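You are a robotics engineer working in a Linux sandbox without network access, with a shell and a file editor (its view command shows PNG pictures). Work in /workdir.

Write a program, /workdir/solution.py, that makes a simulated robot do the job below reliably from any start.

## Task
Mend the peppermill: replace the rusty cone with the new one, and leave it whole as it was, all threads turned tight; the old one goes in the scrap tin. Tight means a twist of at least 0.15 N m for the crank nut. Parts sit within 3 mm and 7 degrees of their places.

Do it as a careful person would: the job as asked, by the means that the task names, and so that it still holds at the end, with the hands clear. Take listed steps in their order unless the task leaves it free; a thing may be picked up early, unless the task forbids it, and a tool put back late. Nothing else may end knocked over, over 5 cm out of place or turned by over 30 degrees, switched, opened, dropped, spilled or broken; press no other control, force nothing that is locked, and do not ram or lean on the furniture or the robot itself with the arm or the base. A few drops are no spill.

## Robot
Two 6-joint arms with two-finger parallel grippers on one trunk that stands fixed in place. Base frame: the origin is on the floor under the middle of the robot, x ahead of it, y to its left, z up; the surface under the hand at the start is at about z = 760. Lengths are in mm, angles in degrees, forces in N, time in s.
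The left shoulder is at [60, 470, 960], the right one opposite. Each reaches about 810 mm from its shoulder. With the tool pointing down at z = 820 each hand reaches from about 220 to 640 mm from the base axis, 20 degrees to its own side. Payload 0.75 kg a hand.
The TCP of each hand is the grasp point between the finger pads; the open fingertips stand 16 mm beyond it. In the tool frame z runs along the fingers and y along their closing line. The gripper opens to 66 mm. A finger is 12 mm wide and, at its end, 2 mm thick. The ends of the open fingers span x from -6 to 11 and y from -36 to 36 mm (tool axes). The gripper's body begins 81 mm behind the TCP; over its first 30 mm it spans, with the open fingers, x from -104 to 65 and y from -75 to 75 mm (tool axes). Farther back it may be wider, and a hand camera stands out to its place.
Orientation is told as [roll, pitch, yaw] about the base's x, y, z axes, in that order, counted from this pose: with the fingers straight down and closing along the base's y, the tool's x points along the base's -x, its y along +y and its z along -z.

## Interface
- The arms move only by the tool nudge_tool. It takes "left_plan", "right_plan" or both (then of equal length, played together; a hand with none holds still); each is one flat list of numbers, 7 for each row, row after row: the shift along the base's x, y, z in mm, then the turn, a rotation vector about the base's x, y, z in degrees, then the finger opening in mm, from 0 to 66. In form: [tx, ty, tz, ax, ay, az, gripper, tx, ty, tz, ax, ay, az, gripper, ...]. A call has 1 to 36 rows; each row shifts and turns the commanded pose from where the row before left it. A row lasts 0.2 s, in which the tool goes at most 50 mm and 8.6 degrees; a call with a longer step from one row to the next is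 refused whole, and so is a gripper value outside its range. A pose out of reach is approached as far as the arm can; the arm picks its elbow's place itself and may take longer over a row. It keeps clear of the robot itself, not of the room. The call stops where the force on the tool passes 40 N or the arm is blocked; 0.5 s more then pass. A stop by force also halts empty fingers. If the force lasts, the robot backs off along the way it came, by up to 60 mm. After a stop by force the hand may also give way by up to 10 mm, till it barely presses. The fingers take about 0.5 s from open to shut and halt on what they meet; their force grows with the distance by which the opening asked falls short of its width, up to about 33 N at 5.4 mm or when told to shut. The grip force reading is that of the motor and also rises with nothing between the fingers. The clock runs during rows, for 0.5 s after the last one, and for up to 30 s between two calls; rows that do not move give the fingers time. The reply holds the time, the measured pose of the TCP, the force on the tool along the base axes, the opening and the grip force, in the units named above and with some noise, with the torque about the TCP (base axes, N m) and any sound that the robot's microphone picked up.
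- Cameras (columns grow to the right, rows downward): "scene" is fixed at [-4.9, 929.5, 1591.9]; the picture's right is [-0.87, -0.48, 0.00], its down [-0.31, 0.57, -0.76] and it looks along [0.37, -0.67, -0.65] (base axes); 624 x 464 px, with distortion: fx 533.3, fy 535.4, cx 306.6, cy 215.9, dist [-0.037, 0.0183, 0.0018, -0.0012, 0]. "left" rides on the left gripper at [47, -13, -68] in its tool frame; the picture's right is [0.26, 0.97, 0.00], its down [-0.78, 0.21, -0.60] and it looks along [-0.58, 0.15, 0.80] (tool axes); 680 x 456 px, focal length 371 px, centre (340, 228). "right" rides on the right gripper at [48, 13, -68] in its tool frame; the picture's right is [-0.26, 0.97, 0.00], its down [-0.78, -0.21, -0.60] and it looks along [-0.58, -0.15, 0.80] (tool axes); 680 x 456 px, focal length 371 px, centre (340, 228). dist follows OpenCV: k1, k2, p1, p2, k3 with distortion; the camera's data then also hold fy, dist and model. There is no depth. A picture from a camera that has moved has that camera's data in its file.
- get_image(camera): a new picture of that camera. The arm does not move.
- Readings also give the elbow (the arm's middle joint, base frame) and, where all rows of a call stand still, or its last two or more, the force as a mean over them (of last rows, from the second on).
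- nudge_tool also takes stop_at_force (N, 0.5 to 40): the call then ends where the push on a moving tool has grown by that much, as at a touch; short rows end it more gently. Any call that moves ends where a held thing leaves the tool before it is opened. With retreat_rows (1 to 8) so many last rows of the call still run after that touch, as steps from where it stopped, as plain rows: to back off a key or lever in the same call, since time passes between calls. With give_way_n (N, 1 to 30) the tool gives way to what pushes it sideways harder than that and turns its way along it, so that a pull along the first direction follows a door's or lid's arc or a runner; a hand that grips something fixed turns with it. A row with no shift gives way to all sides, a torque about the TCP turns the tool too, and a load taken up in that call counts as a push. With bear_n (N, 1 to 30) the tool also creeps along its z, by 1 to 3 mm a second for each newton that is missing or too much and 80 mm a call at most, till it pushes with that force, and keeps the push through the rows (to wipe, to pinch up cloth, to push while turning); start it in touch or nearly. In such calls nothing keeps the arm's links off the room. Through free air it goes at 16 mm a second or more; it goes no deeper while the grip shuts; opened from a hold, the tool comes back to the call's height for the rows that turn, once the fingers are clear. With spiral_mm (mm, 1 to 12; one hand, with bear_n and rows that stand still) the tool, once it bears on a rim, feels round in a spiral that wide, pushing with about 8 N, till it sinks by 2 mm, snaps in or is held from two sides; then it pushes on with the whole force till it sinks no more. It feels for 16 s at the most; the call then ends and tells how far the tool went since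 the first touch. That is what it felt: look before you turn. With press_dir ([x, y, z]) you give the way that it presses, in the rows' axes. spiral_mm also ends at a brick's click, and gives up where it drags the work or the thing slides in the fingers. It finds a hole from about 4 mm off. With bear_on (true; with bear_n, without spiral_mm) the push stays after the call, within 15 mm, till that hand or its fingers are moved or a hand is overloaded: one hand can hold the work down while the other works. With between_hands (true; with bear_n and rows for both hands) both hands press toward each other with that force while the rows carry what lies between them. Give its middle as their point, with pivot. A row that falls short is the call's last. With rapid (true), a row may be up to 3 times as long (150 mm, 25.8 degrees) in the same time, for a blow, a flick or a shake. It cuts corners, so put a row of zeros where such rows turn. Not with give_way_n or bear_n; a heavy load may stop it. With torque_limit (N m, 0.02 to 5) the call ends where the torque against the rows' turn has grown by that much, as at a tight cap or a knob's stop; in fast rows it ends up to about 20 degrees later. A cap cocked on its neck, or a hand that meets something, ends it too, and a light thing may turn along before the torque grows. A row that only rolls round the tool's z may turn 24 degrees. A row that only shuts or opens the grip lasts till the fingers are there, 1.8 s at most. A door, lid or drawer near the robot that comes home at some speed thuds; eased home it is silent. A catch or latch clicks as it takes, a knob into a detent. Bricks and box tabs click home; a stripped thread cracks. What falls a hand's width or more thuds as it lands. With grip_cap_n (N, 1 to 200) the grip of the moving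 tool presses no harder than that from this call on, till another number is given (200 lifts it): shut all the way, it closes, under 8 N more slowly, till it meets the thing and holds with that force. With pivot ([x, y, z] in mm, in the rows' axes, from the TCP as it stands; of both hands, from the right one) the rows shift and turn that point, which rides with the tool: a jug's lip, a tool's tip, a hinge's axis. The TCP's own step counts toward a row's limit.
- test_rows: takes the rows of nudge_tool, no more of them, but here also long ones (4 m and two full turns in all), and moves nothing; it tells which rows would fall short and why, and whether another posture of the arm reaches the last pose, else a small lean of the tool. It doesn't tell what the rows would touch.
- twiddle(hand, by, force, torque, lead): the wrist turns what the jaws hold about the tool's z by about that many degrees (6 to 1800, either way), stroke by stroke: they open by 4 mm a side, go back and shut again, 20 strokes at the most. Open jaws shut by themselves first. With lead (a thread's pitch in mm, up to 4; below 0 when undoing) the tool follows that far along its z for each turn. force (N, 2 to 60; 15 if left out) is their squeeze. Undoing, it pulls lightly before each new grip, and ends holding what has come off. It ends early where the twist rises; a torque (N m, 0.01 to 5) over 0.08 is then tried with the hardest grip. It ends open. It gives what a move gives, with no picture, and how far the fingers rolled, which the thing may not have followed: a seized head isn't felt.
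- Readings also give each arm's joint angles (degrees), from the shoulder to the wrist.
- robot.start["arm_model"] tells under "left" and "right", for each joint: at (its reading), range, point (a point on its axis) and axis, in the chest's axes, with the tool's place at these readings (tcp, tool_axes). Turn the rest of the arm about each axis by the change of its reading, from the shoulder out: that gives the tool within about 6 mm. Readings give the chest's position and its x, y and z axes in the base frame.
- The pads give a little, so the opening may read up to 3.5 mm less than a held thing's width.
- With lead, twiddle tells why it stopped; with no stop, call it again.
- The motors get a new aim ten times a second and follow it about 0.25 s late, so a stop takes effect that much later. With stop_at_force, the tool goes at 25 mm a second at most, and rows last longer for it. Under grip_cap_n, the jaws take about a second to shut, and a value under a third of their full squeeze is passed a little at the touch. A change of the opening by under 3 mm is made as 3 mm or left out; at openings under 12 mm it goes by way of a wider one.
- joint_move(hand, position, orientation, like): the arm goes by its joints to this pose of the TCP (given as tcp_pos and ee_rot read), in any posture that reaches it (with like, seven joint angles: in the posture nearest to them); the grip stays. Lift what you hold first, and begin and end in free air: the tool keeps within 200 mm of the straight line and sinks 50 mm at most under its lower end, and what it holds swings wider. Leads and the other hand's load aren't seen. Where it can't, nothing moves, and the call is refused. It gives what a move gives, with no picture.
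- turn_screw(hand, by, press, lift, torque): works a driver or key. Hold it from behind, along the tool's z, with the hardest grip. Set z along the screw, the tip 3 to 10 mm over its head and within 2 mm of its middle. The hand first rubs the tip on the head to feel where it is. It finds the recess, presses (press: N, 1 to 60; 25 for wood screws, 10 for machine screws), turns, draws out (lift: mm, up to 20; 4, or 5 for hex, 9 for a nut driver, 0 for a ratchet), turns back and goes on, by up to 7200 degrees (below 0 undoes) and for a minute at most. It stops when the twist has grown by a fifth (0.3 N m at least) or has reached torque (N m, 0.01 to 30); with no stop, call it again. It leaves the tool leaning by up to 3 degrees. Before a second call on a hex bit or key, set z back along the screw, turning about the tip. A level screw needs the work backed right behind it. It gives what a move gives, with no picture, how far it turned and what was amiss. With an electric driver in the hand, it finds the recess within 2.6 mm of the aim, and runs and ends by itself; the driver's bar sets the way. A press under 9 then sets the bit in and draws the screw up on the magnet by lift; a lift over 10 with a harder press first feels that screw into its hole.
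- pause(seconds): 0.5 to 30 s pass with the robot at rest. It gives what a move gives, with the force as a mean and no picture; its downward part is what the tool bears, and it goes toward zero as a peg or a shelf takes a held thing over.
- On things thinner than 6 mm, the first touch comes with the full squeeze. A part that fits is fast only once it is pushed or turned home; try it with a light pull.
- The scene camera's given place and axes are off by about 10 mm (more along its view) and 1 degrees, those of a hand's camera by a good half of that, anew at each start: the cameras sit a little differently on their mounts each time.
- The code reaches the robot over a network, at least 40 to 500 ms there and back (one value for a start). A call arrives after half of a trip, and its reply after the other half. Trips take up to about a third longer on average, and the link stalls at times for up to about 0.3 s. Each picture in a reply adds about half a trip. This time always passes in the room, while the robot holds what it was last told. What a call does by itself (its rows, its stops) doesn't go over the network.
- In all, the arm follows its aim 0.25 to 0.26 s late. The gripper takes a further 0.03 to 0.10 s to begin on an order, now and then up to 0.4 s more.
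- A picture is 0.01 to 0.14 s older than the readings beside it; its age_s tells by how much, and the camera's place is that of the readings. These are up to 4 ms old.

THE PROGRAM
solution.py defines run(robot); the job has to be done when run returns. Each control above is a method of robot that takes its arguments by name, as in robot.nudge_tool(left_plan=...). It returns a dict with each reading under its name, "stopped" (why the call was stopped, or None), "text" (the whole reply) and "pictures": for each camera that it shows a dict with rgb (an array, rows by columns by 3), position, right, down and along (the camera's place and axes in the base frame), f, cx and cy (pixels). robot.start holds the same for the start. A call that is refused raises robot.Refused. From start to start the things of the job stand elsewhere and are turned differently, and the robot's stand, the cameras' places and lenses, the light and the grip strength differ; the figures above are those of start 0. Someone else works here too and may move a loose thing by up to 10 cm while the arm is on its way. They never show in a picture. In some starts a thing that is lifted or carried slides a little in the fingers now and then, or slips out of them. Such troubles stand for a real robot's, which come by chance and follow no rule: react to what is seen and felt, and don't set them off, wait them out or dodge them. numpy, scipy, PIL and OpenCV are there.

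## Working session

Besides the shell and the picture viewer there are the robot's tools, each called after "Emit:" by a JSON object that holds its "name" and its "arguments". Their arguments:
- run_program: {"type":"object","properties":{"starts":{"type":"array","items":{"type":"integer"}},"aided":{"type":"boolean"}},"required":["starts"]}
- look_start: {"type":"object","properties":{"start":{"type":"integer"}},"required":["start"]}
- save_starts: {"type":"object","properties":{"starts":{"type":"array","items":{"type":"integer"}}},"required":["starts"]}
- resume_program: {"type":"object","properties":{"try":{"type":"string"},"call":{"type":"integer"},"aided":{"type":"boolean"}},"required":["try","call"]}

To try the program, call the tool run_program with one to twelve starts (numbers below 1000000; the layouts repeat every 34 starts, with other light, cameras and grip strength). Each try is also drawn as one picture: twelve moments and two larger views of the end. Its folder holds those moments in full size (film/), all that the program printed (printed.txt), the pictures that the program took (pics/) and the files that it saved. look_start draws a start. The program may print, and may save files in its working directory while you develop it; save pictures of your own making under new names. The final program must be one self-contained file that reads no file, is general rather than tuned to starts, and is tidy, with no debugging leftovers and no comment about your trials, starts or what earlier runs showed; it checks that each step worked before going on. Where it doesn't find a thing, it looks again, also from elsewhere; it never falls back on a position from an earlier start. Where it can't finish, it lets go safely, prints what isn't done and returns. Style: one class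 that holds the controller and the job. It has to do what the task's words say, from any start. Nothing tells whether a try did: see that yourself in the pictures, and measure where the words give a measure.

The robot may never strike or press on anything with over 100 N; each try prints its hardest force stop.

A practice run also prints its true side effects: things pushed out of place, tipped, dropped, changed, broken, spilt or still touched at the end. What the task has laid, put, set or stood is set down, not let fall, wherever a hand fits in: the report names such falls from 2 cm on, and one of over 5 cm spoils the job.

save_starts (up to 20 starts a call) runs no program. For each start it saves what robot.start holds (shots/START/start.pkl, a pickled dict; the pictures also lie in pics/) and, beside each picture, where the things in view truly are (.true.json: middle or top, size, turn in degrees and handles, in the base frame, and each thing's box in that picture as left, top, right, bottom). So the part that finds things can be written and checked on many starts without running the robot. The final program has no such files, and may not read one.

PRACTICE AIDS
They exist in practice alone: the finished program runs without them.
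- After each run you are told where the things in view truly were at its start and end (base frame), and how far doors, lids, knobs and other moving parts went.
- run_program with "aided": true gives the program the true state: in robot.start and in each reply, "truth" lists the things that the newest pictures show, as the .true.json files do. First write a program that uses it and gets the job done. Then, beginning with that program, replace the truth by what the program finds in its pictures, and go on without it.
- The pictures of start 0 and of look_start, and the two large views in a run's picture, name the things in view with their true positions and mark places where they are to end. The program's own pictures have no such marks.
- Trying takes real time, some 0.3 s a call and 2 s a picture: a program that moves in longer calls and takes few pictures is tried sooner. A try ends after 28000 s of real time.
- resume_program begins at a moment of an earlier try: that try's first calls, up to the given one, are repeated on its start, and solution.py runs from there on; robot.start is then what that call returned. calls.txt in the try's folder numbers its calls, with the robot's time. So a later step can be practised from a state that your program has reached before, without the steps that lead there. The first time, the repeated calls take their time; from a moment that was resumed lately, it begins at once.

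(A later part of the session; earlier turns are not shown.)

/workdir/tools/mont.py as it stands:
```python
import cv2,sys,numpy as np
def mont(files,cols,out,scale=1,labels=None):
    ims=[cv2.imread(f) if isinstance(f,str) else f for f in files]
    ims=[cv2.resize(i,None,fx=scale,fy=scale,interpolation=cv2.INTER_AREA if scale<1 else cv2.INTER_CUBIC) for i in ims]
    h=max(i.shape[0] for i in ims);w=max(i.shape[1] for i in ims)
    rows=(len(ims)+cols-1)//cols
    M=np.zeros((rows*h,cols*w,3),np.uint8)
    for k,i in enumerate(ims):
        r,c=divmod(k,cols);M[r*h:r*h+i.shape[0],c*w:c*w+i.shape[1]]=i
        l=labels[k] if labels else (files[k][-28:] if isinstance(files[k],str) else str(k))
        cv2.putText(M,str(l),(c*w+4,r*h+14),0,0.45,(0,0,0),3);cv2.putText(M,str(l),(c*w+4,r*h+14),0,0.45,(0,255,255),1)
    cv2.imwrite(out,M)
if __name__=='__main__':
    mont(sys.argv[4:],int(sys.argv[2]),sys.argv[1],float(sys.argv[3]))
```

View /workdir/v/a.png

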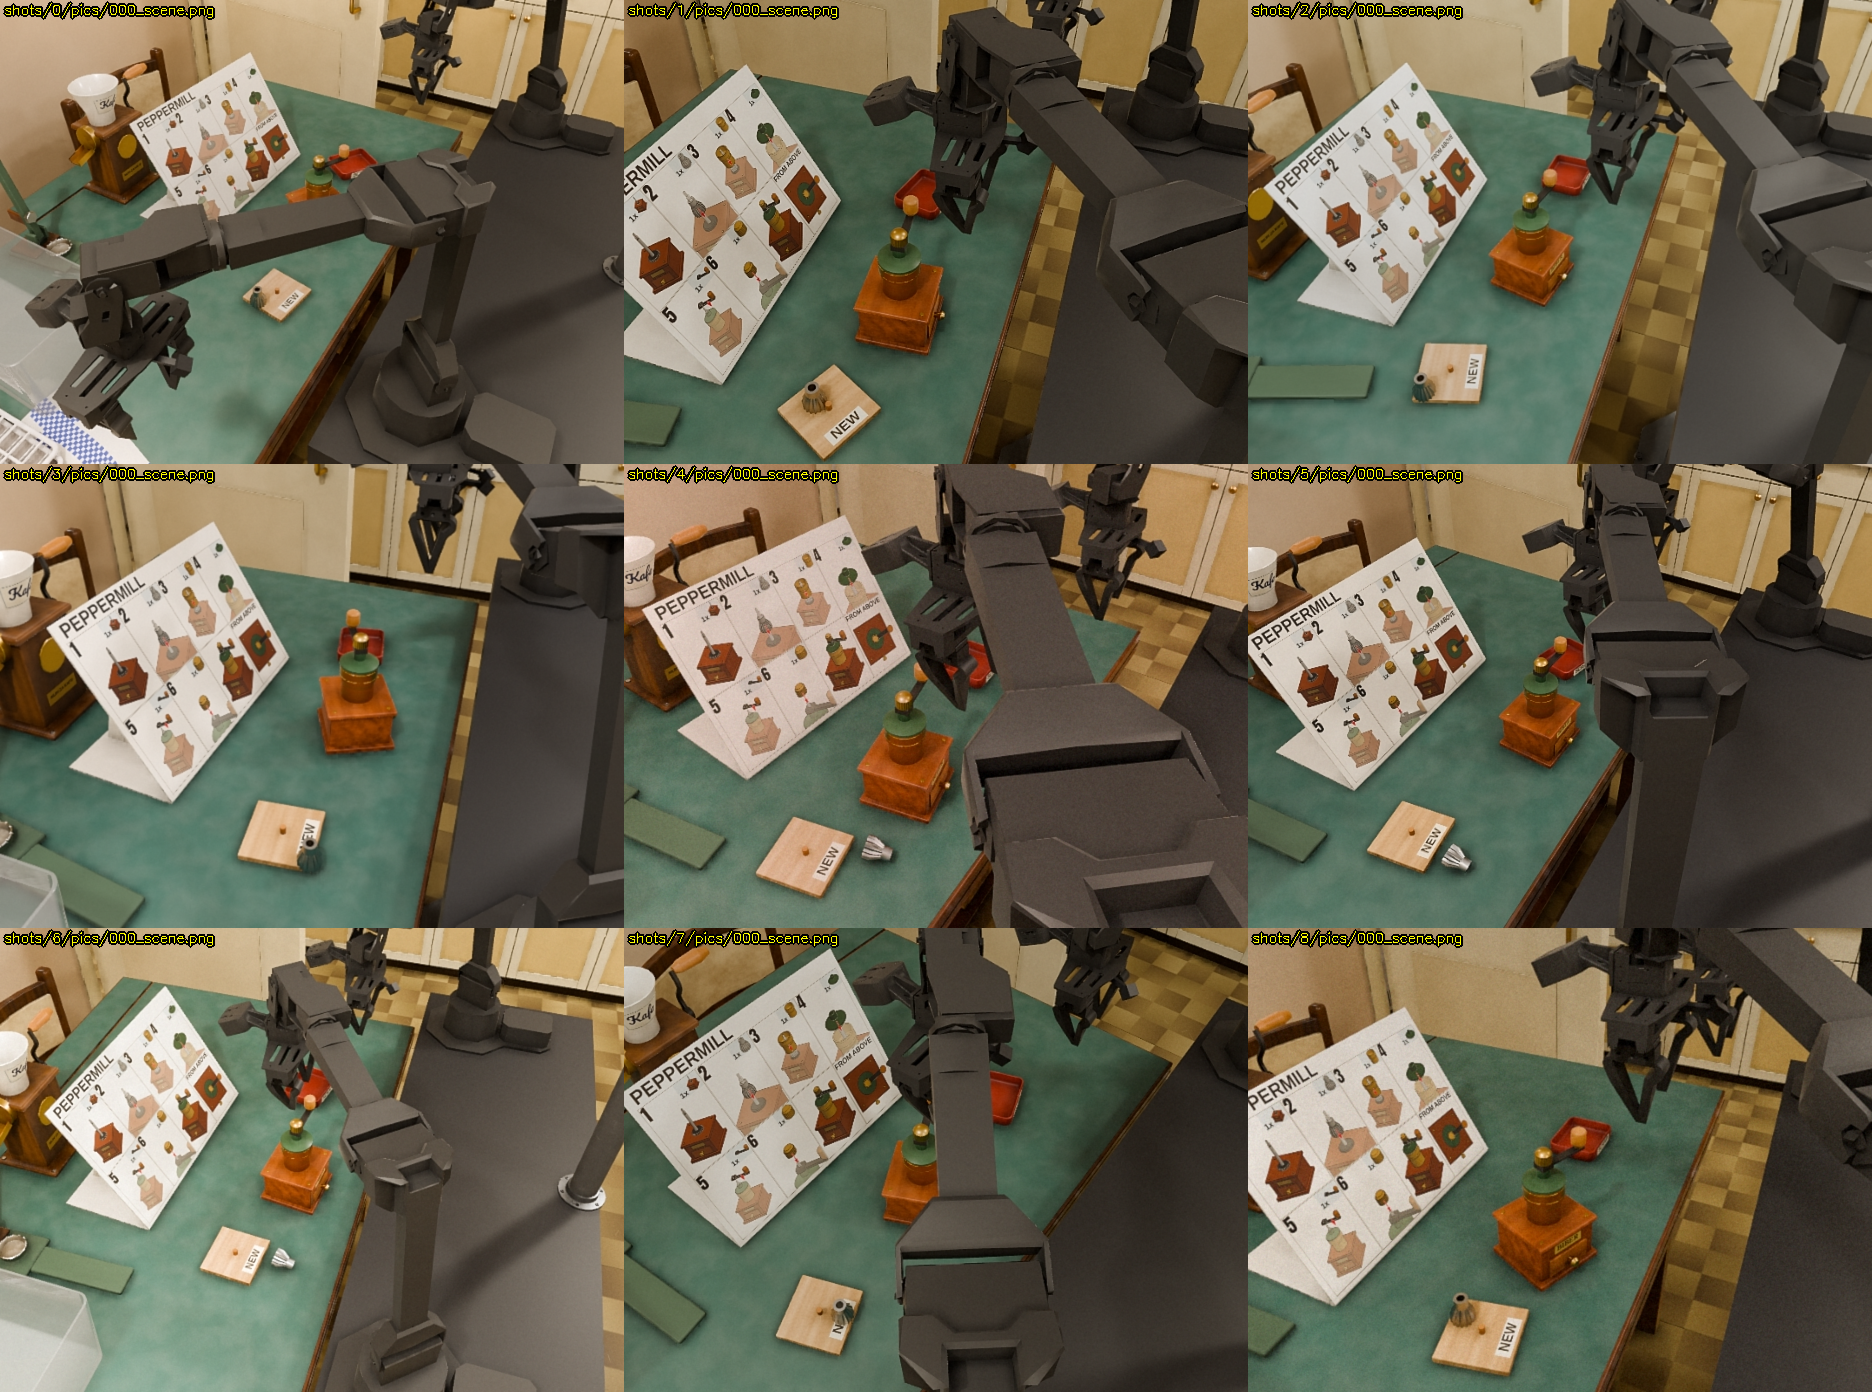

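```bash
cd /workdir; cat > tools/cones.py <<'E'
import json,pickle,numpy as np,cv2,sys
sys.path.insert(0,'tools')
from mont import mont
ims=[];lab=[]
for s in range(34):
    T={}
    for c in('left','right','scene'):
        for x in json.load(open(f'shots/{s}/pics/000_{c}.true.json'))['things']: T[x['name']]=x
    c=T['new cone'];b=T.get('spares board',{});m=T['brass hopper'];t=T['scrap tin']
    print(s,'cone',c['centre'],c['yaw'],c['tilt'],'|board',b.get('centre',[0,0])[:2],b.get('yaw'),'|mill',m['centre'][:2],m['yaw'],'|tin',t['centre'][:2],t['yaw'],'|leaf',T.get('peppermill leaflet',{}).get('centre',[0,0])[:2])
    im=cv2.imread(f'shots/{s}/pics/000_scene.png')
    if 'box' in c:
        x=(c['box'][0]+c['box'][2])//2;y=(c['box'][1]+c['box'][3])//2
        ims.append(cv2.getRectSubPix(im,(90,90),(x,y)));lab.append(f"{s} t{c['tilt']}")
mont(ims,8,'v/a.png',2.5,lab)
E
python3 tools/cones.py
```

```text
0 cone [420.0, 365.0, 789.0] -161.0 0 |board [0, 0] None |mill [431.0, 90.0] -118.0 |tin [457.0, -158.0] -125.0 |leaf [0, 0]
1 cone [467.0, 307.0, 789.0] 153.0 0 |board [445.0, 308.0] -115.0 |mill [410.0, 128.0] -84.0 |tin [465.0, -164.0] -102.0 |leaf [0, 0]
2 cone [538.0, 358.0, 789.0] -33.0 0 |board [518.0, 311.0] -72.0 |mill [475.0, 75.0] -99.0 |tin [507.0, -222.0] -91.0 |leaf [0, 0]
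3 cone [350.0, 351.0, 789.0] -43.0 0 |board [400.0, 316.0] -84.0 |mill [365.0, 64.0] -65.0 |tin [416.0, -183.0] -79.0 |leaf [0, 0]
4 cone [419.0, 223.0, 774.0] 125.0 104 |board [501.0, 281.0] -76.0 |mill [460.0, 98.0] -77.0 |tin [533.0, -218.0] -87.0 |leaf [0, 0]
5 cone [366.0, 365.0, 774.0] -82.0 105 |board [458.0, 363.0] -80.0 |mill [395.0, 73.0] -91.0 |tin [465.0, -162.0] -102.0 |leaf [0, 0]
6 cone [305.0, 269.0, 774.0] 41.0 105 |board [398.0, 279.0] -93.0 |mill [337.0, 84.0] -96.0 |tin [395.0, -211.0] -101.0 |leaf [664.0, 57.0]
7 cone [361.0, 359.0, 789.0] 61.0 0 |board [390.0, 378.0] -68.0 |mill [398.0, 122.0] -63.0 |tin [427.0, -130.0] -70.0 |leaf [669.0, 170.0]
8 cone [501.0, 260.0, 789.0] 127.0 0 |board [466.0, 271.0] -78.0 |mill [456.0, 97.0] -114.0 |tin [517.0, -203.0] -90.0 |leaf [0, 0]
9 cone [405.0, 375.0, 785.0] 58.0 29 |board [458.0, 333.0] -61.0 |mill [432.0, 126.0] -113.0 |tin [470.0, -204.0] -81.0 |leaf [0, 0]
10 cone [395.0, 318.0, 789.0] -71.0 0 |board [373.0, 363.0] -84.0 |mill [436.0, 144.0] -100.0 |tin [419.0, -100.0] -114.0 |leaf [654.0, 110.0]
11 cone [466.0, 423.0, 784.0] -118.0 27 |board [490.0, 364.0] -67.0 |mill [430.0, 126.0] -70.0 |tin [484.0, -143.0] -109.0 |leaf [0, 0]
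12 cone [513.0, 365.0, 785.0] 120.0 32 |board [461.0, 414.0] -103.0 |mill [383.0, 151.0] -105.0 |tin [427.0, -114.0] -74.0 |leaf [0, 0]
13 cone [418.0, 362.0, 789.0] 66.0 0 |board [437.0, 419.0] -73.0 |mill [404.0, 150.0] -104.0 |tin [485.0, -133.0] -66.0 |leaf [710.0, 156.0]
14 cone [378.0, 397.0, 789.0] 1.0 0 |board [374.0, 354.0] -110.0 |mill [431.0, 156.0] -79.0 |tin [422.0, -172.0] -61.0 |leaf [664.0, 131.0]
15 cone [355.0, 406.0, 789.0] 167.0 0 |board [396.0, 401.0] -124.0 |mill [392.0, 65.0] -117.0 |tin [402.0, -136.0] -93.0 |leaf [0, 0]
16 cone [427.0, 252.0, 784.0] 67.0 22 |board [421.0, 320.0] -71.0 |mill [377.0, 110.0] -121.0 |tin [469.0, -181.0] -78.0 |leaf [0, 0]
17 cone [357.0, 366.0, 789.0] -165.0 0 |board [399.0, 379.0] -79.0 |mill [384.0, 85.0] -104.0 |tin [424.0, -175.0] -79.0 |leaf [0, 0]
18 cone [520.0, 345.0, 789.0] 4.0 0 |board [0, 0] None |mill [469.0, 110.0] -64.0 |tin [525.0, -166.0] -62.0 |leaf [0, 0]
19 cone [447.0, 270.0, 784.0] -116.0 26 |board [453.0, 333.0] -94.0 |mill [405.0, 107.0] -86.0 |tin [415.0, -207.0] -93.0 |leaf [0, 0]
20 cone [505.0, 305.0, 789.0] 21.0 0 |board [456.0, 304.0] -92.0 |mill [463.0, 102.0] -96.0 |tin [483.0, -207.0] -94.0 |leaf [0, 0]
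21 cone [426.0, 274.0, 789.0] -4.0 0 |board [444.0, 322.0] -72.0 |mill [380.0, 102.0] -100.0 |tin [417.0, -150.0] -78.0 |leaf [0, 0]
22 cone [356.0, 372.0, 784.0] -57.0 28 |board [417.0, 353.0] -98.0 |mill [371.0, 96.0] -110.0 |tin [430.0, -157.0] -93.0 |leaf [665.0, 195.0]
23 cone [474.0, 272.0, 789.0] 54.0 0 |board [447.0, 321.0] -101.0 |mill [447.0, 115.0] -101.0 |tin [452.0, -211.0] -59.0 |leaf [709.0, 101.0]
24 cone [430.0, 375.0, 784.0] 124.0 25 |board [418.0, 443.0] -101.0 |mill [408.0, 138.0] -75.0 |tin [426.0, -102.0] -119.0 |leaf [706.0, 158.0]
25 cone [346.0, 362.0, 789.0] -97.0 0 |board [379.0, 373.0] -97.0 |mill [354.0, 35.0] -123.0 |tin [427.0, -166.0] -104.0 |leaf [666.0, 79.0]
26 cone [364.0, 385.0, 789.0] 139.0 0 |board [387.0, 411.0] -66.0 |mill [427.0, 119.0] -82.0 |tin [421.0, -131.0] -67.0 |leaf [660.0, 141.0]
27 cone [446.0, 341.0, 784.0] 82.0 26 |board [516.0, 356.0] -106.0 |mill [429.0, 141.0] -58.0 |tin [535.0, -190.0] -74.0 |leaf [0, 0]
28 cone [372.0, 345.0, 789.0] 80.0 0 |board [389.0, 318.0] -66.0 |mill [339.0, 55.0] -79.0 |tin [363.0, -154.0] -97.0 |leaf [628.0, 202.0]
29 cone [371.0, 341.0, 789.0] 5.0 0 |board [417.0, 379.0] -93.0 |mill [435.0, 79.0] -89.0 |tin [390.0, -160.0] -81.0 |leaf [654.0, 136.0]
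30 cone [398.0, 378.0, 789.0] 80.0 0 |board [363.0, 353.0] -74.0 |mill [436.0, 71.0] -77.0 |tin [374.0, -161.0] -80.0 |leaf [0, 0]
31 cone [448.0, 359.0, 789.0] 14.0 0 |board [451.0, 308.0] -121.0 |mill [402.0, 112.0] -98.0 |tin [422.0, -185.0] -85.0 |leaf [713.0, 96.0]
32 cone [489.0, 405.0, 789.0] 10.0 0 |board [462.0, 420.0] -104.0 |mill [443.0, 93.0] -85.0 |tin [496.0, -163.0] -97.0 |leaf [0, 0]
33 cone [352.0, 401.0, 789.0] -108.0 0 |board [395.0, 357.0] -96.0 |mill [436.0, 161.0] -102.0 |tin [378.0, -157.0] -94.0 |leaf [660.0, 139.0]
```

View /workdir/v/a.png

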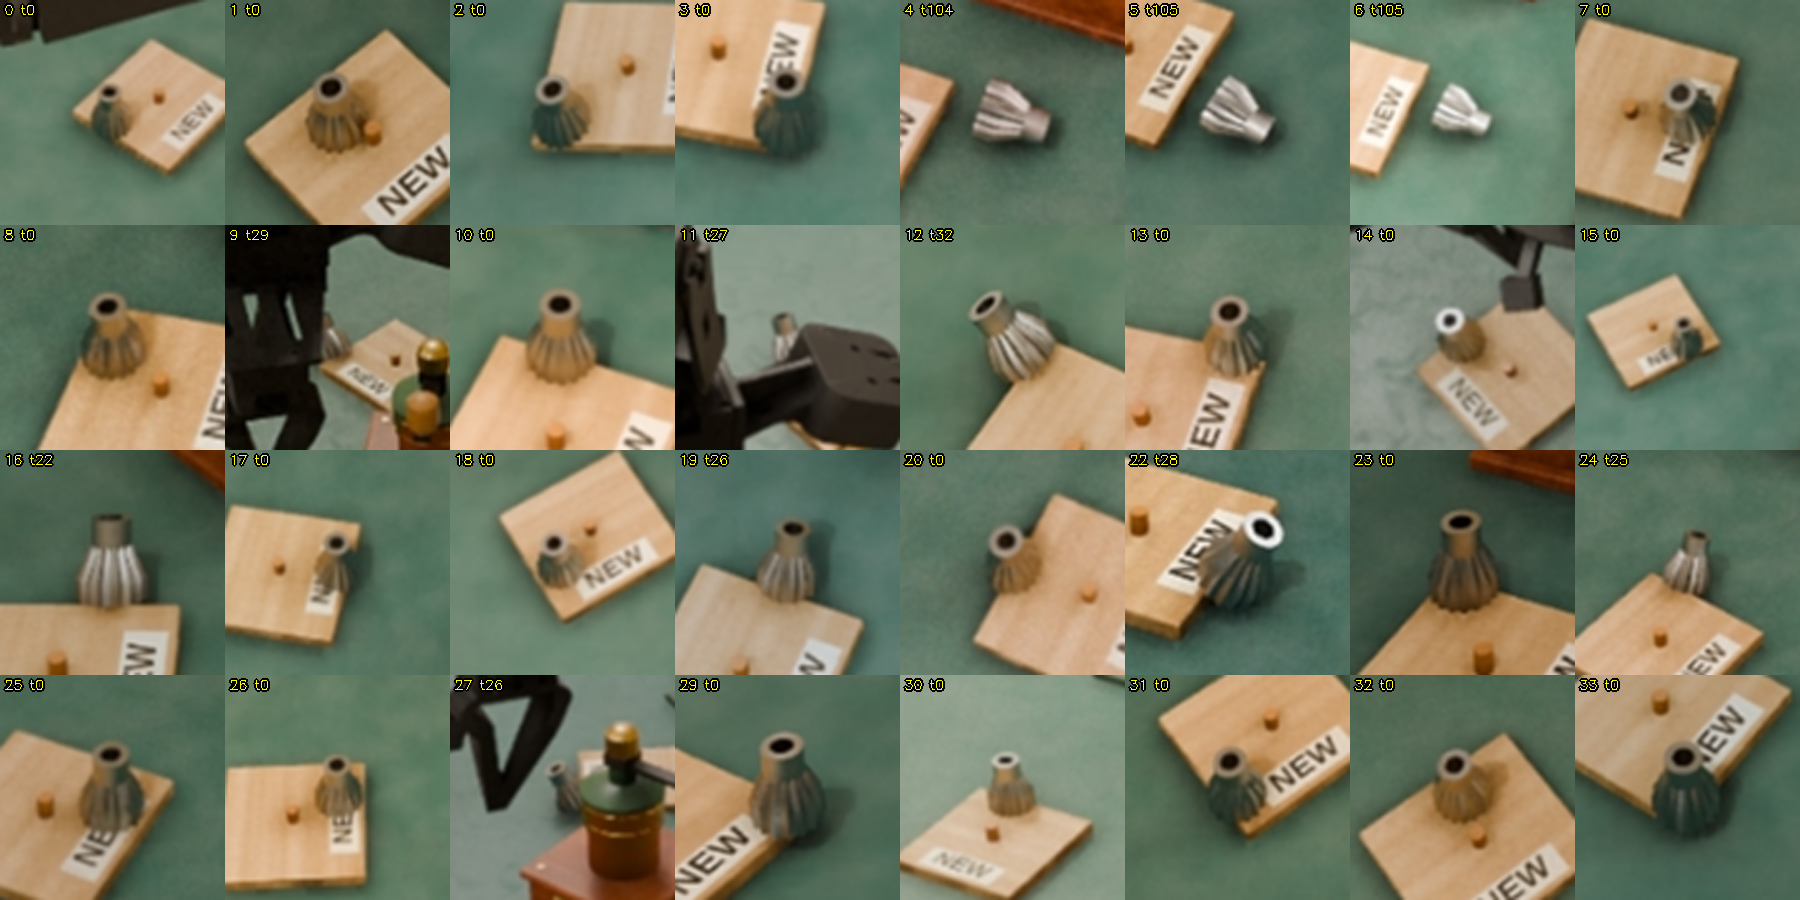

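```bash
cd /workdir
cat > solution.py <<'E'
import numpy as np, pickle, json
from scipy.spatial.transform import Rotation as Rot
R0=np.diag([-1.,1,-1])
class D:
    def __init__(s,robot):
        s.r=robot; s.last=robot.start; s.log=[]
        s.g={'left':66,'right':66}
    def pos(s,h): return np.array(s.last[h+'_tcp_pos'])
    def rot(s,h): return Rot.from_euler('xyz',s.last[h+'_ee_rot'],degrees=True)
    def go(s,h,p,rpy,g=None,**k):
        if g is not None: s.g[h]=g
        d=np.array(p)-s.pos(h); a=(Rot.from_euler('xyz',rpy,degrees=True)*s.rot(h).inv()).as_rotvec(degrees=True)
        n=int(max(1,np.ceil(np.linalg.norm(d)/30),np.ceil(np.linalg.norm(a)/7)))
        s.last=s.r.nudge_tool(**{h+'_plan':[float(x) for x in [*d/n,*a/n,s.g[h]]*n]},**k)
        print('GO',h,p,rpy,'->',s.last[h+'_tcp_pos'],s.last[h+'_ee_rot'],s.last[h+'_ft_force'],s.last['stopped'],list(s.last['pictures']))
    def pic(s,c):
        r=s.r.get_image(camera=c); return r
def run(robot):
    d=D(robot)
    print([m for m in dir(robot) if not m.startswith('_')])
    T={t['name']:t for t in robot.start['truth']}
    m=np.array(T['brass hopper']['centre'])
    d.go('right',[300,-300,1066],[0,0,0])
    print(d.last['text'], d.last.keys())
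    d.go('left',[470,200,1080],[0,-20,0]); r=d.pic('left'); print(r['text'],r.keys())
    d.go('left',[520,200,1030],[0,-25,0]); d.pic('left')
    d.go('left',[520,50,1030],[0,-25,0]); d.pic('left')
    d.go('left',[m[0]-60,m[1],1060],[0,0,0]); d.pic('left')
    d.go('left',[m[0]-30,m[1],1000],[0,0,0]); d.pic('left')
    d.go('left',[m[0],m[1],985],[0,0,0]); d.pic('left')
    d.go('left',[m[0],m[1]+100,1000],[0,0,-90]); d.pic('left')
    d.go('left',[m[0],m[1]+70,920],[-40,0,-90]); d.pic('left')
E
```

```text
(no output)
```

```bash
cd /workdir; sed -i 's/\[-40,0,-90\]/[0,-40,-90]/' solution.py
```

```text
(no output)
```

Emit:
{"name": "run_program", "arguments": {"starts": [1], "aided": true}}

```text
start 1: the program ran to its end; ended at 21 s after 17 calls; force stops 0; side effects: none; picture: runs/004_start1/film.png
truly, at the start (base frame, mm): peppermill middle [404.0, 128.0, 851.0], turned -84.0 degrees; new cone middle [467.0, 307.0, 789.0], turned 153.0 degrees; brass hopper middle [410.0, 128.0, 868.0], turned -84.0 degrees; hopper lid middle [410.0, 128.0, 906.0], turned -84.0 degrees; mill crank middle [413.0, 95.0, 938.0], turned -84.0 degrees; crank nut middle [410.0, 128.0, 940.0], turned -84.0 degrees; scrap top [465.0, -164.0, 764.0], turned -102.0 degrees; spares board middle [445.0, 308.0, 771.0], turned -115.0 degrees; scrap tin middle [465.0, -164.0, 772.0], turned -102.0 degrees
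truly, at the end (base frame, mm): peppermill middle [404.0, 128.0, 851.0], turned -84.0 degrees; new cone middle [467.0, 307.0, 789.0], turned 153.0 degrees; brass hopper middle [410.0, 128.0, 868.0], turned -84.0 degrees; hopper lid middle [410.0, 128.0, 906.0], turned -84.0 degrees; mill crank middle [413.0, 95.0, 938.0], turned -84.0 degrees; crank nut middle [410.0, 128.0, 940.0], turned -84.0 degrees; scrap top [465.0, -164.0, 764.0], turned -102.0 degrees; spares board middle [445.0, 308.0, 771.0], turned -115.0 degrees; peppermill leaflet middle [708.0, 115.0, 893.0], turned -88.0 degrees; scrap tin middle [465.0, -164.0, 772.0], turned -102.0 degrees
truly, parts that move: coffee mill crank turns from 0 (shut) to 360 (open) degrees: 0 at the start, 0 to 0 on the way, 0 at the end
['Refused', 'start']
GO right [300, -300, 1066] [0, 0, 0] -> [299.3, -298.5, 1068.4] [0.0, 0.4, 0.0] [4.5, 3.9, 3.3] None []
t: 2.3
left_tcp_pos: [307.2, 175.5, 1066.7]
left_ee_rot: [0.8, 0.8, -0.2]
left_ft_force: [-1.3, 2.4, -1.3]
left_moment: [-0.08, -0.04, -0.05]
left_finger_gap: 66.0
left_grip_force: 0.0
left_joint angles: [50.0, 5.7, 0.0, 81.7, 0.1, 93.8, 49.8]
left_elbow: [117.0, 402.2, 1253.0]
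right_tcp_pos: [299.3, -298.5, 1068.4]
right_ee_rot: [0.0, 0.4, 0.0]
right_ft_force: [4.5, 3.9, 3.3]
right_moment: [-0.09, 0.02, -0.1]
right_finger_gap: 66.0
right_grip_force: 0.0
right_joint angles: [35.4, -12.1, 0.0, 101.6, 0.3, 90.8, 35.4]
right_elbow: [56.2, -473.0, 1266.0]
right joints allow a turn about the tool's z of: [140.0, -210.0]
chest position: [0.3, 0.0, 959.8]
chest axes: [[1.0, 0.0, 0.0], [0.0, 1.0, 0.0], [0.0, 0.0, 1.0]] dict_keys(['stopped', 'text', 't', 'left_tcp_pos', 'left_ee_rot', 'left_ft_force', 'left_moment', 'left_finger_gap', 'left_grip_force', 'left_joint angles', 'left_elbow', 'right_tcp_pos', 'right_ee_rot', 'right_ft_force', 'right_moment', 'right_finger_gap', 'right_grip_force', 'right_joint angles', 'right_elbow', "right joints allow a turn about the tool's z of", 'chest position', 'chest axes', 'truth', 'pictures'])
GO left [470, 200, 1080] [0, -20, 0] -> [466.3, 200.3, 1077.6] [-0.3, -19.3, 0.0] [-7.1, 5.2, -4.1] None []
taken dict_keys(['stopped', 'text', 'taken', 'truth', 'pictures'])
GO left [520, 200, 1030] [0, -25, 0] -> [521.2, 198.7, 1033.2] [-0.3, -25.7, -0.4] [-0.3, -0.1, 1.9] None []
GO left [520, 50, 1030] [0, -25, 0] -> [523.6, 66.8, 1031.7] [-0.9, -25.7, 0.9] [-0.7, 1.1, 3.1] None []
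GO left [np.float64(350.0), np.float64(128.0), 1060] [0, 0, 0] -> [353.2, 127.5, 1050.8] [1.6, 0.5, -0.4] [6.6, -8.5, 3.9] None []
GO left [np.float64(380.0), np.float64(128.0), 1000] [0, 0, 0] -> [373.3, 127.9, 1010.5] [-0.6, -0.3, 0.0] [0.3, -0.5, 3.6] None []
GO left [np.float64(410.0), np.float64(128.0), 985] [0, 0, 0] -> [408.4, 130.8, 979.8] [0.2, 0.6, 0.3] [-8.0, 6.5, -2.8] None []
GO left [np.float64(410.0), np.float64(228.0), 1000] [0, 0, -90] -> [413.2, 226.0, 996.4] [-2.5, 0.1, -90.0] [6.6, -6.0, 1.1] None []
GO left [np.float64(410.0), np.float64(198.0), 920] [0, -40, -90] -> [408.5, 199.8, 929.3] [1.4, -40.0, -90.7] [0.5, -0.5, 2.8] None []
```

```bash
cd /workdir; ls runs/004_start1 runs/004_start1/pics; head -c 900 runs/004_start1/calls.txt; python3 tools/mont.py v/a.png 3 1 runs/004_start1/pics/0*_left.png
```

```text
runs/004_start1:
calls.txt
film
film.png
pics
printed.txt
solution.py

runs/004_start1/pics:
000_left.json
000_left.png
000_right.json
000_right.png
000_scene.json
000_scene.png
003_left.json
003_left.png
006_left.json
006_left.png
008_left.json
008_left.png
010_left.json
010_left.png
013_left.json
013_left.png
015_left.json
015_left.png
018_left.json
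018_left.png
020_left.json
020_left.png
1 2.3 s nudge_tool
2 4.2 s nudge_tool
3 4.4 s get_image
4 6.0 s nudge_tool
5 6.2 s get_image
6 8.2 s nudge_tool
7 8.5 s get_image
8 10.8 s nudge_tool
9 11.0 s get_image
10 12.4 s nudge_tool
11 12.7 s get_image
12 14.0 s nudge_tool
13 14.2 s get_image
14 17.7 s nudge_tool
15 17.9 s get_image
16 20.0 s nudge_tool
17 20.3 s get_image
```

View /workdir/v/a.png

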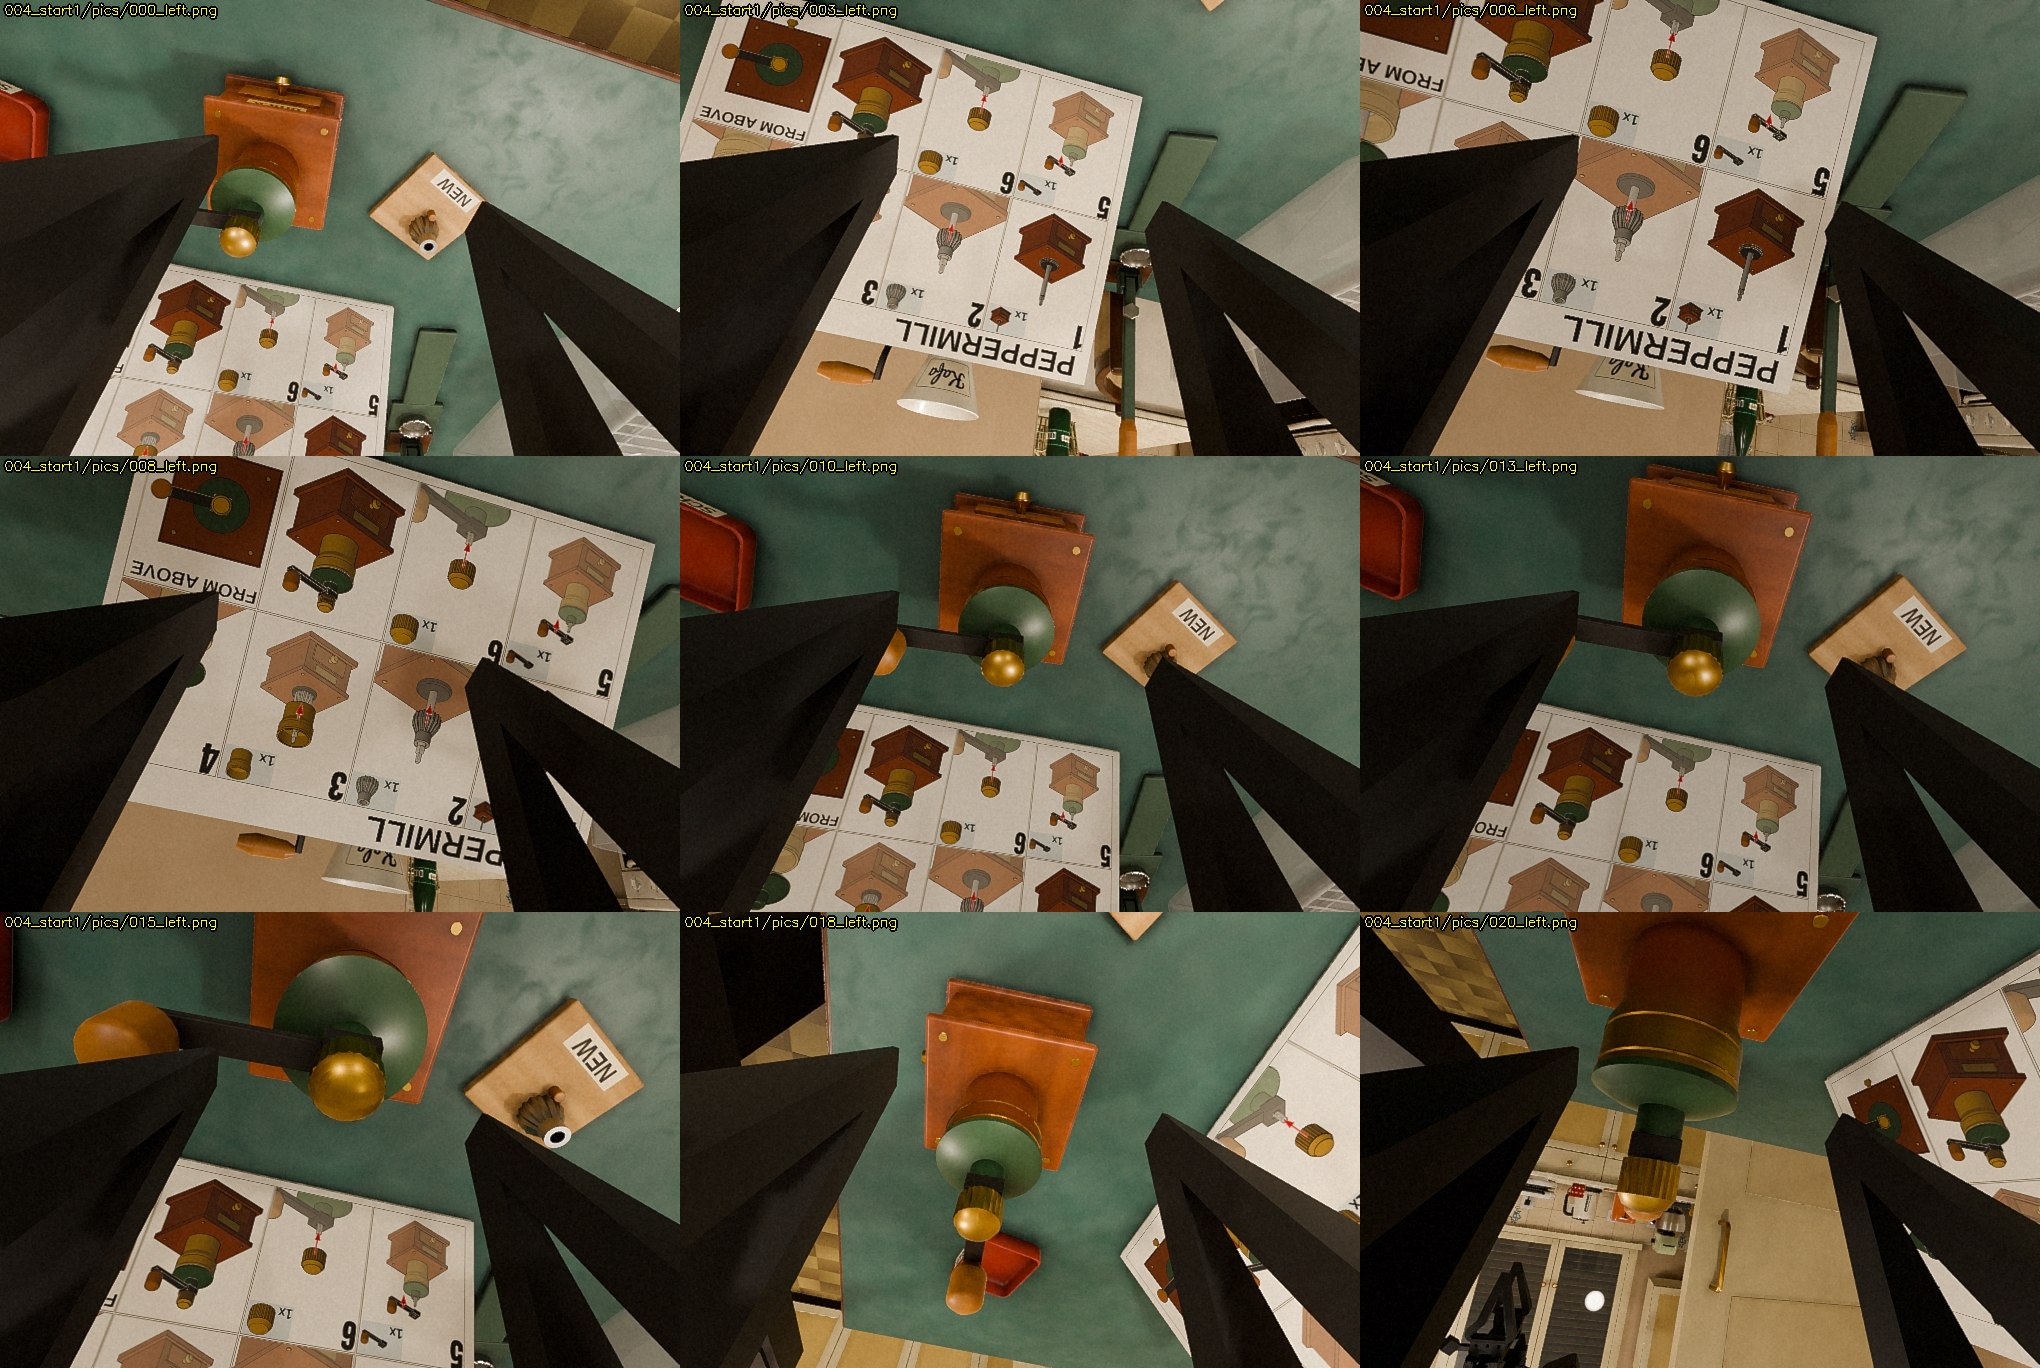

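```bash
cd /workdir; python3 -c "
import cv2,sys
sys.path.insert(0,'tools')
from mont import mont
p='runs/004_start1/pics/'
a=cv2.imread(p+'006_left.png');b=cv2.imread(p+'008_left.png');c=cv2.imread(p+'020_left.png')
r=lambda i:cv2.rotate(i,cv2.ROTATE_180)
mont([r(a[0:320,200:500]),r(b[20:340,220:520]),r(c[0:320,160:460])],3,'v/a.png',2.2)
"
```

```text
(no output)
```

View /workdir/v/a.png

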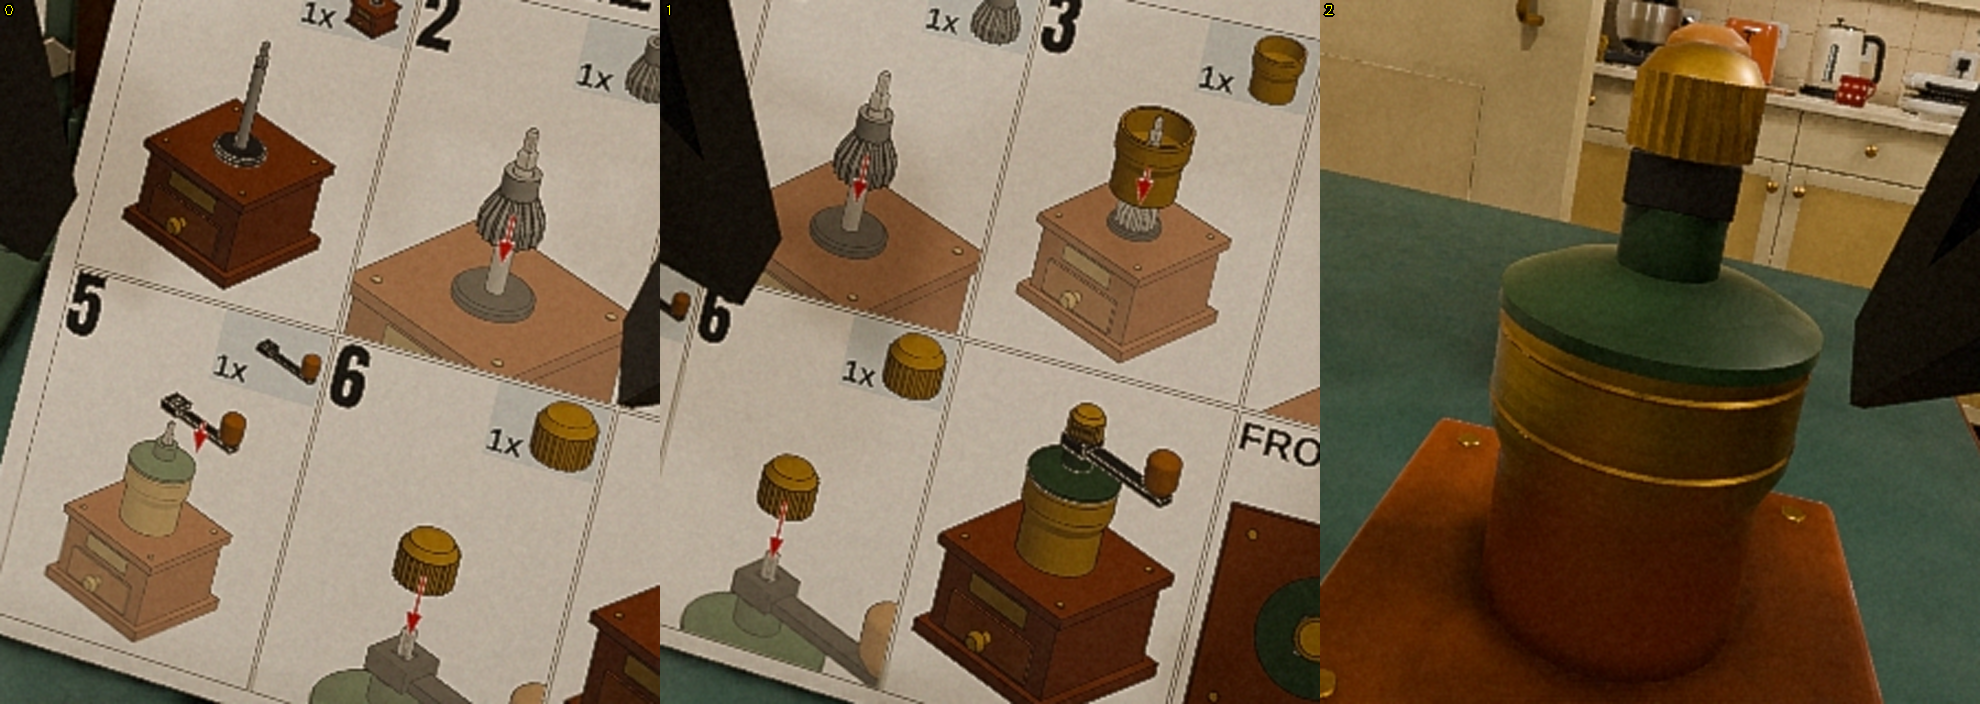

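```bash
cd /workdir; cat > solution.py <<'E'
import numpy as np, pickle, json
from scipy.spatial.transform import Rotation as Rot
class D:
    def __init__(s,robot):
        s.r=robot; s.last=robot.start; s.log=[]
        s.g={'left':66,'right':66}
        s.cp={h:s.pos(h) for h in s.g}; s.cr={h:s.rot(h) for h in s.g}
    def pos(s,h): return np.array(s.last[h+'_tcp_pos'])
    def rot(s,h): return Rot.from_euler('xyz',s.last[h+'_ee_rot'],degrees=True)
    def rec(s,h,tag):
        s.log.append(dict(tag=tag,h=h,cp=s.cp[h].copy(),cr=s.cr[h].as_euler('xyz',degrees=True),**{k:v for k,v in s.last.items() if k not in('pictures',)}))
        print(tag,s.last['t'],np.round(s.cp[h],1),'err',np.round(s.pos(h)-s.cp[h],1),np.round((s.rot(h)*s.cr[h].inv()).as_rotvec(degrees=True),1),s.last[h+'_ft_force'],s.last['stopped'])
    def go(s,h,p,rpy,g=None,tag='go',**k):
        if g is not None: s.g[h]=g
        R=Rot.from_euler('xyz',rpy,degrees=True)
        d=np.array(p)-s.cp[h]; a=(R*s.cr[h].inv()).as_rotvec(degrees=True)
        n=int(max(1,np.ceil(np.linalg.norm(d)/30),np.ceil(np.linalg.norm(a)/7)))
        s.last=s.r.nudge_tool(**{h+'_plan':[float(x) for x in [*d/n,*a/n,s.g[h]]*n]},**k)
        s.cp[h]=np.array(p,float);s.cr[h]=R
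        s.rec(h,tag)
    def pause(s,h,t):
        s.last=s.r.pause(seconds=t); s.rec(h,'pause')
def run(robot):
    d=D(robot)
    T={t['name']:t for t in robot.start['truth']}
    m=np.array(T['brass hopper']['centre'])
    d.go('right',[300,-300,1066],[0,0,0])
    p=np.array([m[0],m[1],1010.])
    d.go('left',p,[0,0,0]); d.pause('left',.5); d.pause('left',1); d.pause('left',3)
    for ax in range(3):
        for st in [1.5]*6+[-1.5]*8:
            p[ax]+=st; d.go('left',p,[0,0,0],tag='ax%d'%ax)
        d.pause('left',2)
    pickle.dump(d.log,open('log.pkl','wb'))
E
```

```text
(no output)
```

Emit:
{"name": "run_program", "arguments": {"starts": [1], "aided": true}}

```text
start 1: the program ran to its end; ended at 59 s after 50 calls; force stops 0; side effects: none; picture: runs/005_start1/film.png
truly, at the start (base frame, mm): peppermill middle [404.0, 128.0, 851.0], turned -84.0 degrees; new cone middle [467.0, 307.0, 789.0], turned 153.0 degrees; brass hopper middle [410.0, 128.0, 868.0], turned -84.0 degrees; hopper lid middle [410.0, 128.0, 906.0], turned -84.0 degrees; mill crank middle [413.0, 95.0, 938.0], turned -84.0 degrees; crank nut middle [410.0, 128.0, 940.0], turned -84.0 degrees; scrap top [465.0, -164.0, 764.0], turned -102.0 degrees; spares board middle [445.0, 308.0, 771.0], turned -115.0 degrees; scrap tin middle [465.0, -164.0, 772.0], turned -102.0 degrees
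truly, at the end (base frame, mm): peppermill middle [404.0, 128.0, 851.0], turned -84.0 degrees; new cone middle [467.0, 307.0, 789.0], turned 153.0 degrees; brass hopper middle [410.0, 128.0, 868.0], turned -84.0 degrees; hopper lid middle [410.0, 128.0, 906.0], turned -84.0 degrees; mill crank middle [413.0, 95.0, 938.0], turned -84.0 degrees; crank nut middle [410.0, 128.0, 940.0], turned -84.0 degrees; scrap top [465.0, -164.0, 764.0], turned -102.0 degrees; spares board middle [445.0, 308.0, 771.0], turned -115.0 degrees; peppermill leaflet middle [708.0, 115.0, 893.0], turned -88.0 degrees; scrap tin middle [465.0, -164.0, 772.0], turned -102.0 degrees
0. ] err [ 0.3 -1.6 -9.3] [ 0.7  0.8 -0.2] [9.5, -8.9, 2.3] None
ax1 30.4 [ 407.  134. 1010.] err [-0.6 -2.1 -8.7] [ 0.6  0.7 -0.2] [8.6, -8.7, 1.1] None
ax1 31.4 [ 407.   135.5 1010. ] err [-1.1 -2.9 -9.3] [ 0.7  0.8 -0.2] [9.0, -9.2, 3.0] None
ax1 32.3 [ 407.  137. 1010.] err [-0.7 -2.  -8.9] [ 0.7  0.8 -0. ] [8.7, -9.3, 2.7] None
ax1 33.2 [ 407.   135.5 1010. ] err [-0.7 -0.5 -9.2] [ 0.6  0.7 -0. ] [1.2, -1.5, -1.6] None
ax1 34.1 [ 407.  134. 1010.] err [-1.   1.3 -8.9] [ 0.7  0.8 -0. ] [-1.9, 1.4, -3.5] None
ax1 35.1 [ 407.   132.5 1010. ] err [-0.2  2.6 -7.6] [ 0.5  0.6 -0. ] [-2.4, 3.6, -3.3] None
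ax1 36.0 [ 407.  131. 1010.] err [ 0.2  3.3 -5.3] [ 0.4  0.5 -0. ] [-4.3, 5.3, -3.6] None
ax1 37.0 [ 407.   129.5 1010. ] err [ 0.   2.8 -2.4] [ 0.2  0.3 -0.1] [-6.5, 7.0, -3.3] None
ax1 38.0 [ 407.  128. 1010.] err [-0.1  3.  -1.6] [ 0.1  0.2 -0.1] [-7.5, 8.1, -2.7] None
ax1 39.0 [ 407.   126.5 1010. ] err [-0.1  3.  -1.8] [ 0.1  0.2 -0.1] [-6.6, 8.3, -3.0] None
ax1 39.9 [ 407.  125. 1010.] err [ 0.   2.7 -0.9] [ 0.   0.1 -0.1] [-6.9, 8.5, -3.3] None
pause 42.6 [ 407.  125. 1010.] err [ 0.1  2.4 -0.8] [ 0.   0.1 -0.1] [-6.0, 6.4, -2.5] None
ax2 43.8 [ 407.   125.  1011.5] err [-0.2  2.6 -2.2] [ 0.1  0.2 -0.1] [-7.4, 7.9, -2.8] None
ax2 44.8 [ 407.  125. 1013.] err [-0.2  2.5 -2.5] [ 0.1  0.2 -0.1] [-7.5, 8.0, -3.7] None
ax2 45.7 [ 407.   125.  1014.5] err [-0.5  2.7 -3.5] [ 0.2  0.3 -0.1] [-7.2, 6.4, -3.7] None
ax2 46.7 [ 407.  125. 1016.] err [-0.7  2.6 -3.4] [ 0.2  0.3 -0.1] [-6.2, 7.7, -4.0] None
ax2 47.6 [ 407.   125.  1017.5] err [-0.7  2.6 -3.3] [ 0.2  0.3 -0.1] [-6.7, 6.8, -2.6] None
ax2 48.6 [ 407.  125. 1019.] err [-0.8  2.6 -2.8] [ 0.1  0.2 -0.1] [-6.5, 7.4, -3.9] None
ax2 49.5 [ 407.   125.  1017.5] err [-0.7  2.5 -1.2] [ 0.1  0.2 -0.1] [-5.4, 4.8, -1.3] None
ax2 50.5 [ 407.  125. 1016.] err [0.4 1.5 0.1] [-0.1  0.  -0.1] [-0.8, 0.6, 0.8] None
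ax2 51.4 [ 407.   125.  1014.5] err [0.8 1.  1.4] [-0.2 -0.1 -0.1] [1.6, -0.9, 3.4] None
ax2 52.4 [ 407.  125. 1013.] err [0.6 1.1 1.1] [-0.2 -0.1 -0.1] [-0.8, 1.5, 2.0] None
ax2 53.4 [ 407.   125.  1011.5] err [1.1 0.9 1.6] [-0.3 -0.2 -0.1] [1.5, -1.2, 2.8] None
ax2 54.4 [ 407.  125. 1010.] err [0.8 0.9 1. ] [-0.2 -0.2 -0.1] [2.0, -1.8, 2.7] None
ax2 55.4 [ 407.   125.  1008.5] err [0.8 0.7 0.5] [-0.2 -0.1 -0.1] [2.9, -1.2, 2.9] None
ax2 56.3 [ 407.  125. 1007.] err [0.6 0.9 0.9] [-0.2 -0.1 -0.1] [2.2, -1.5, 3.4] None
pause 59.0 [ 407.  125. 1007.] err [0.5 0.8 0.5] [-0.1 -0.1 -0.1] [-1.7, 3.2, 0.6] None
```

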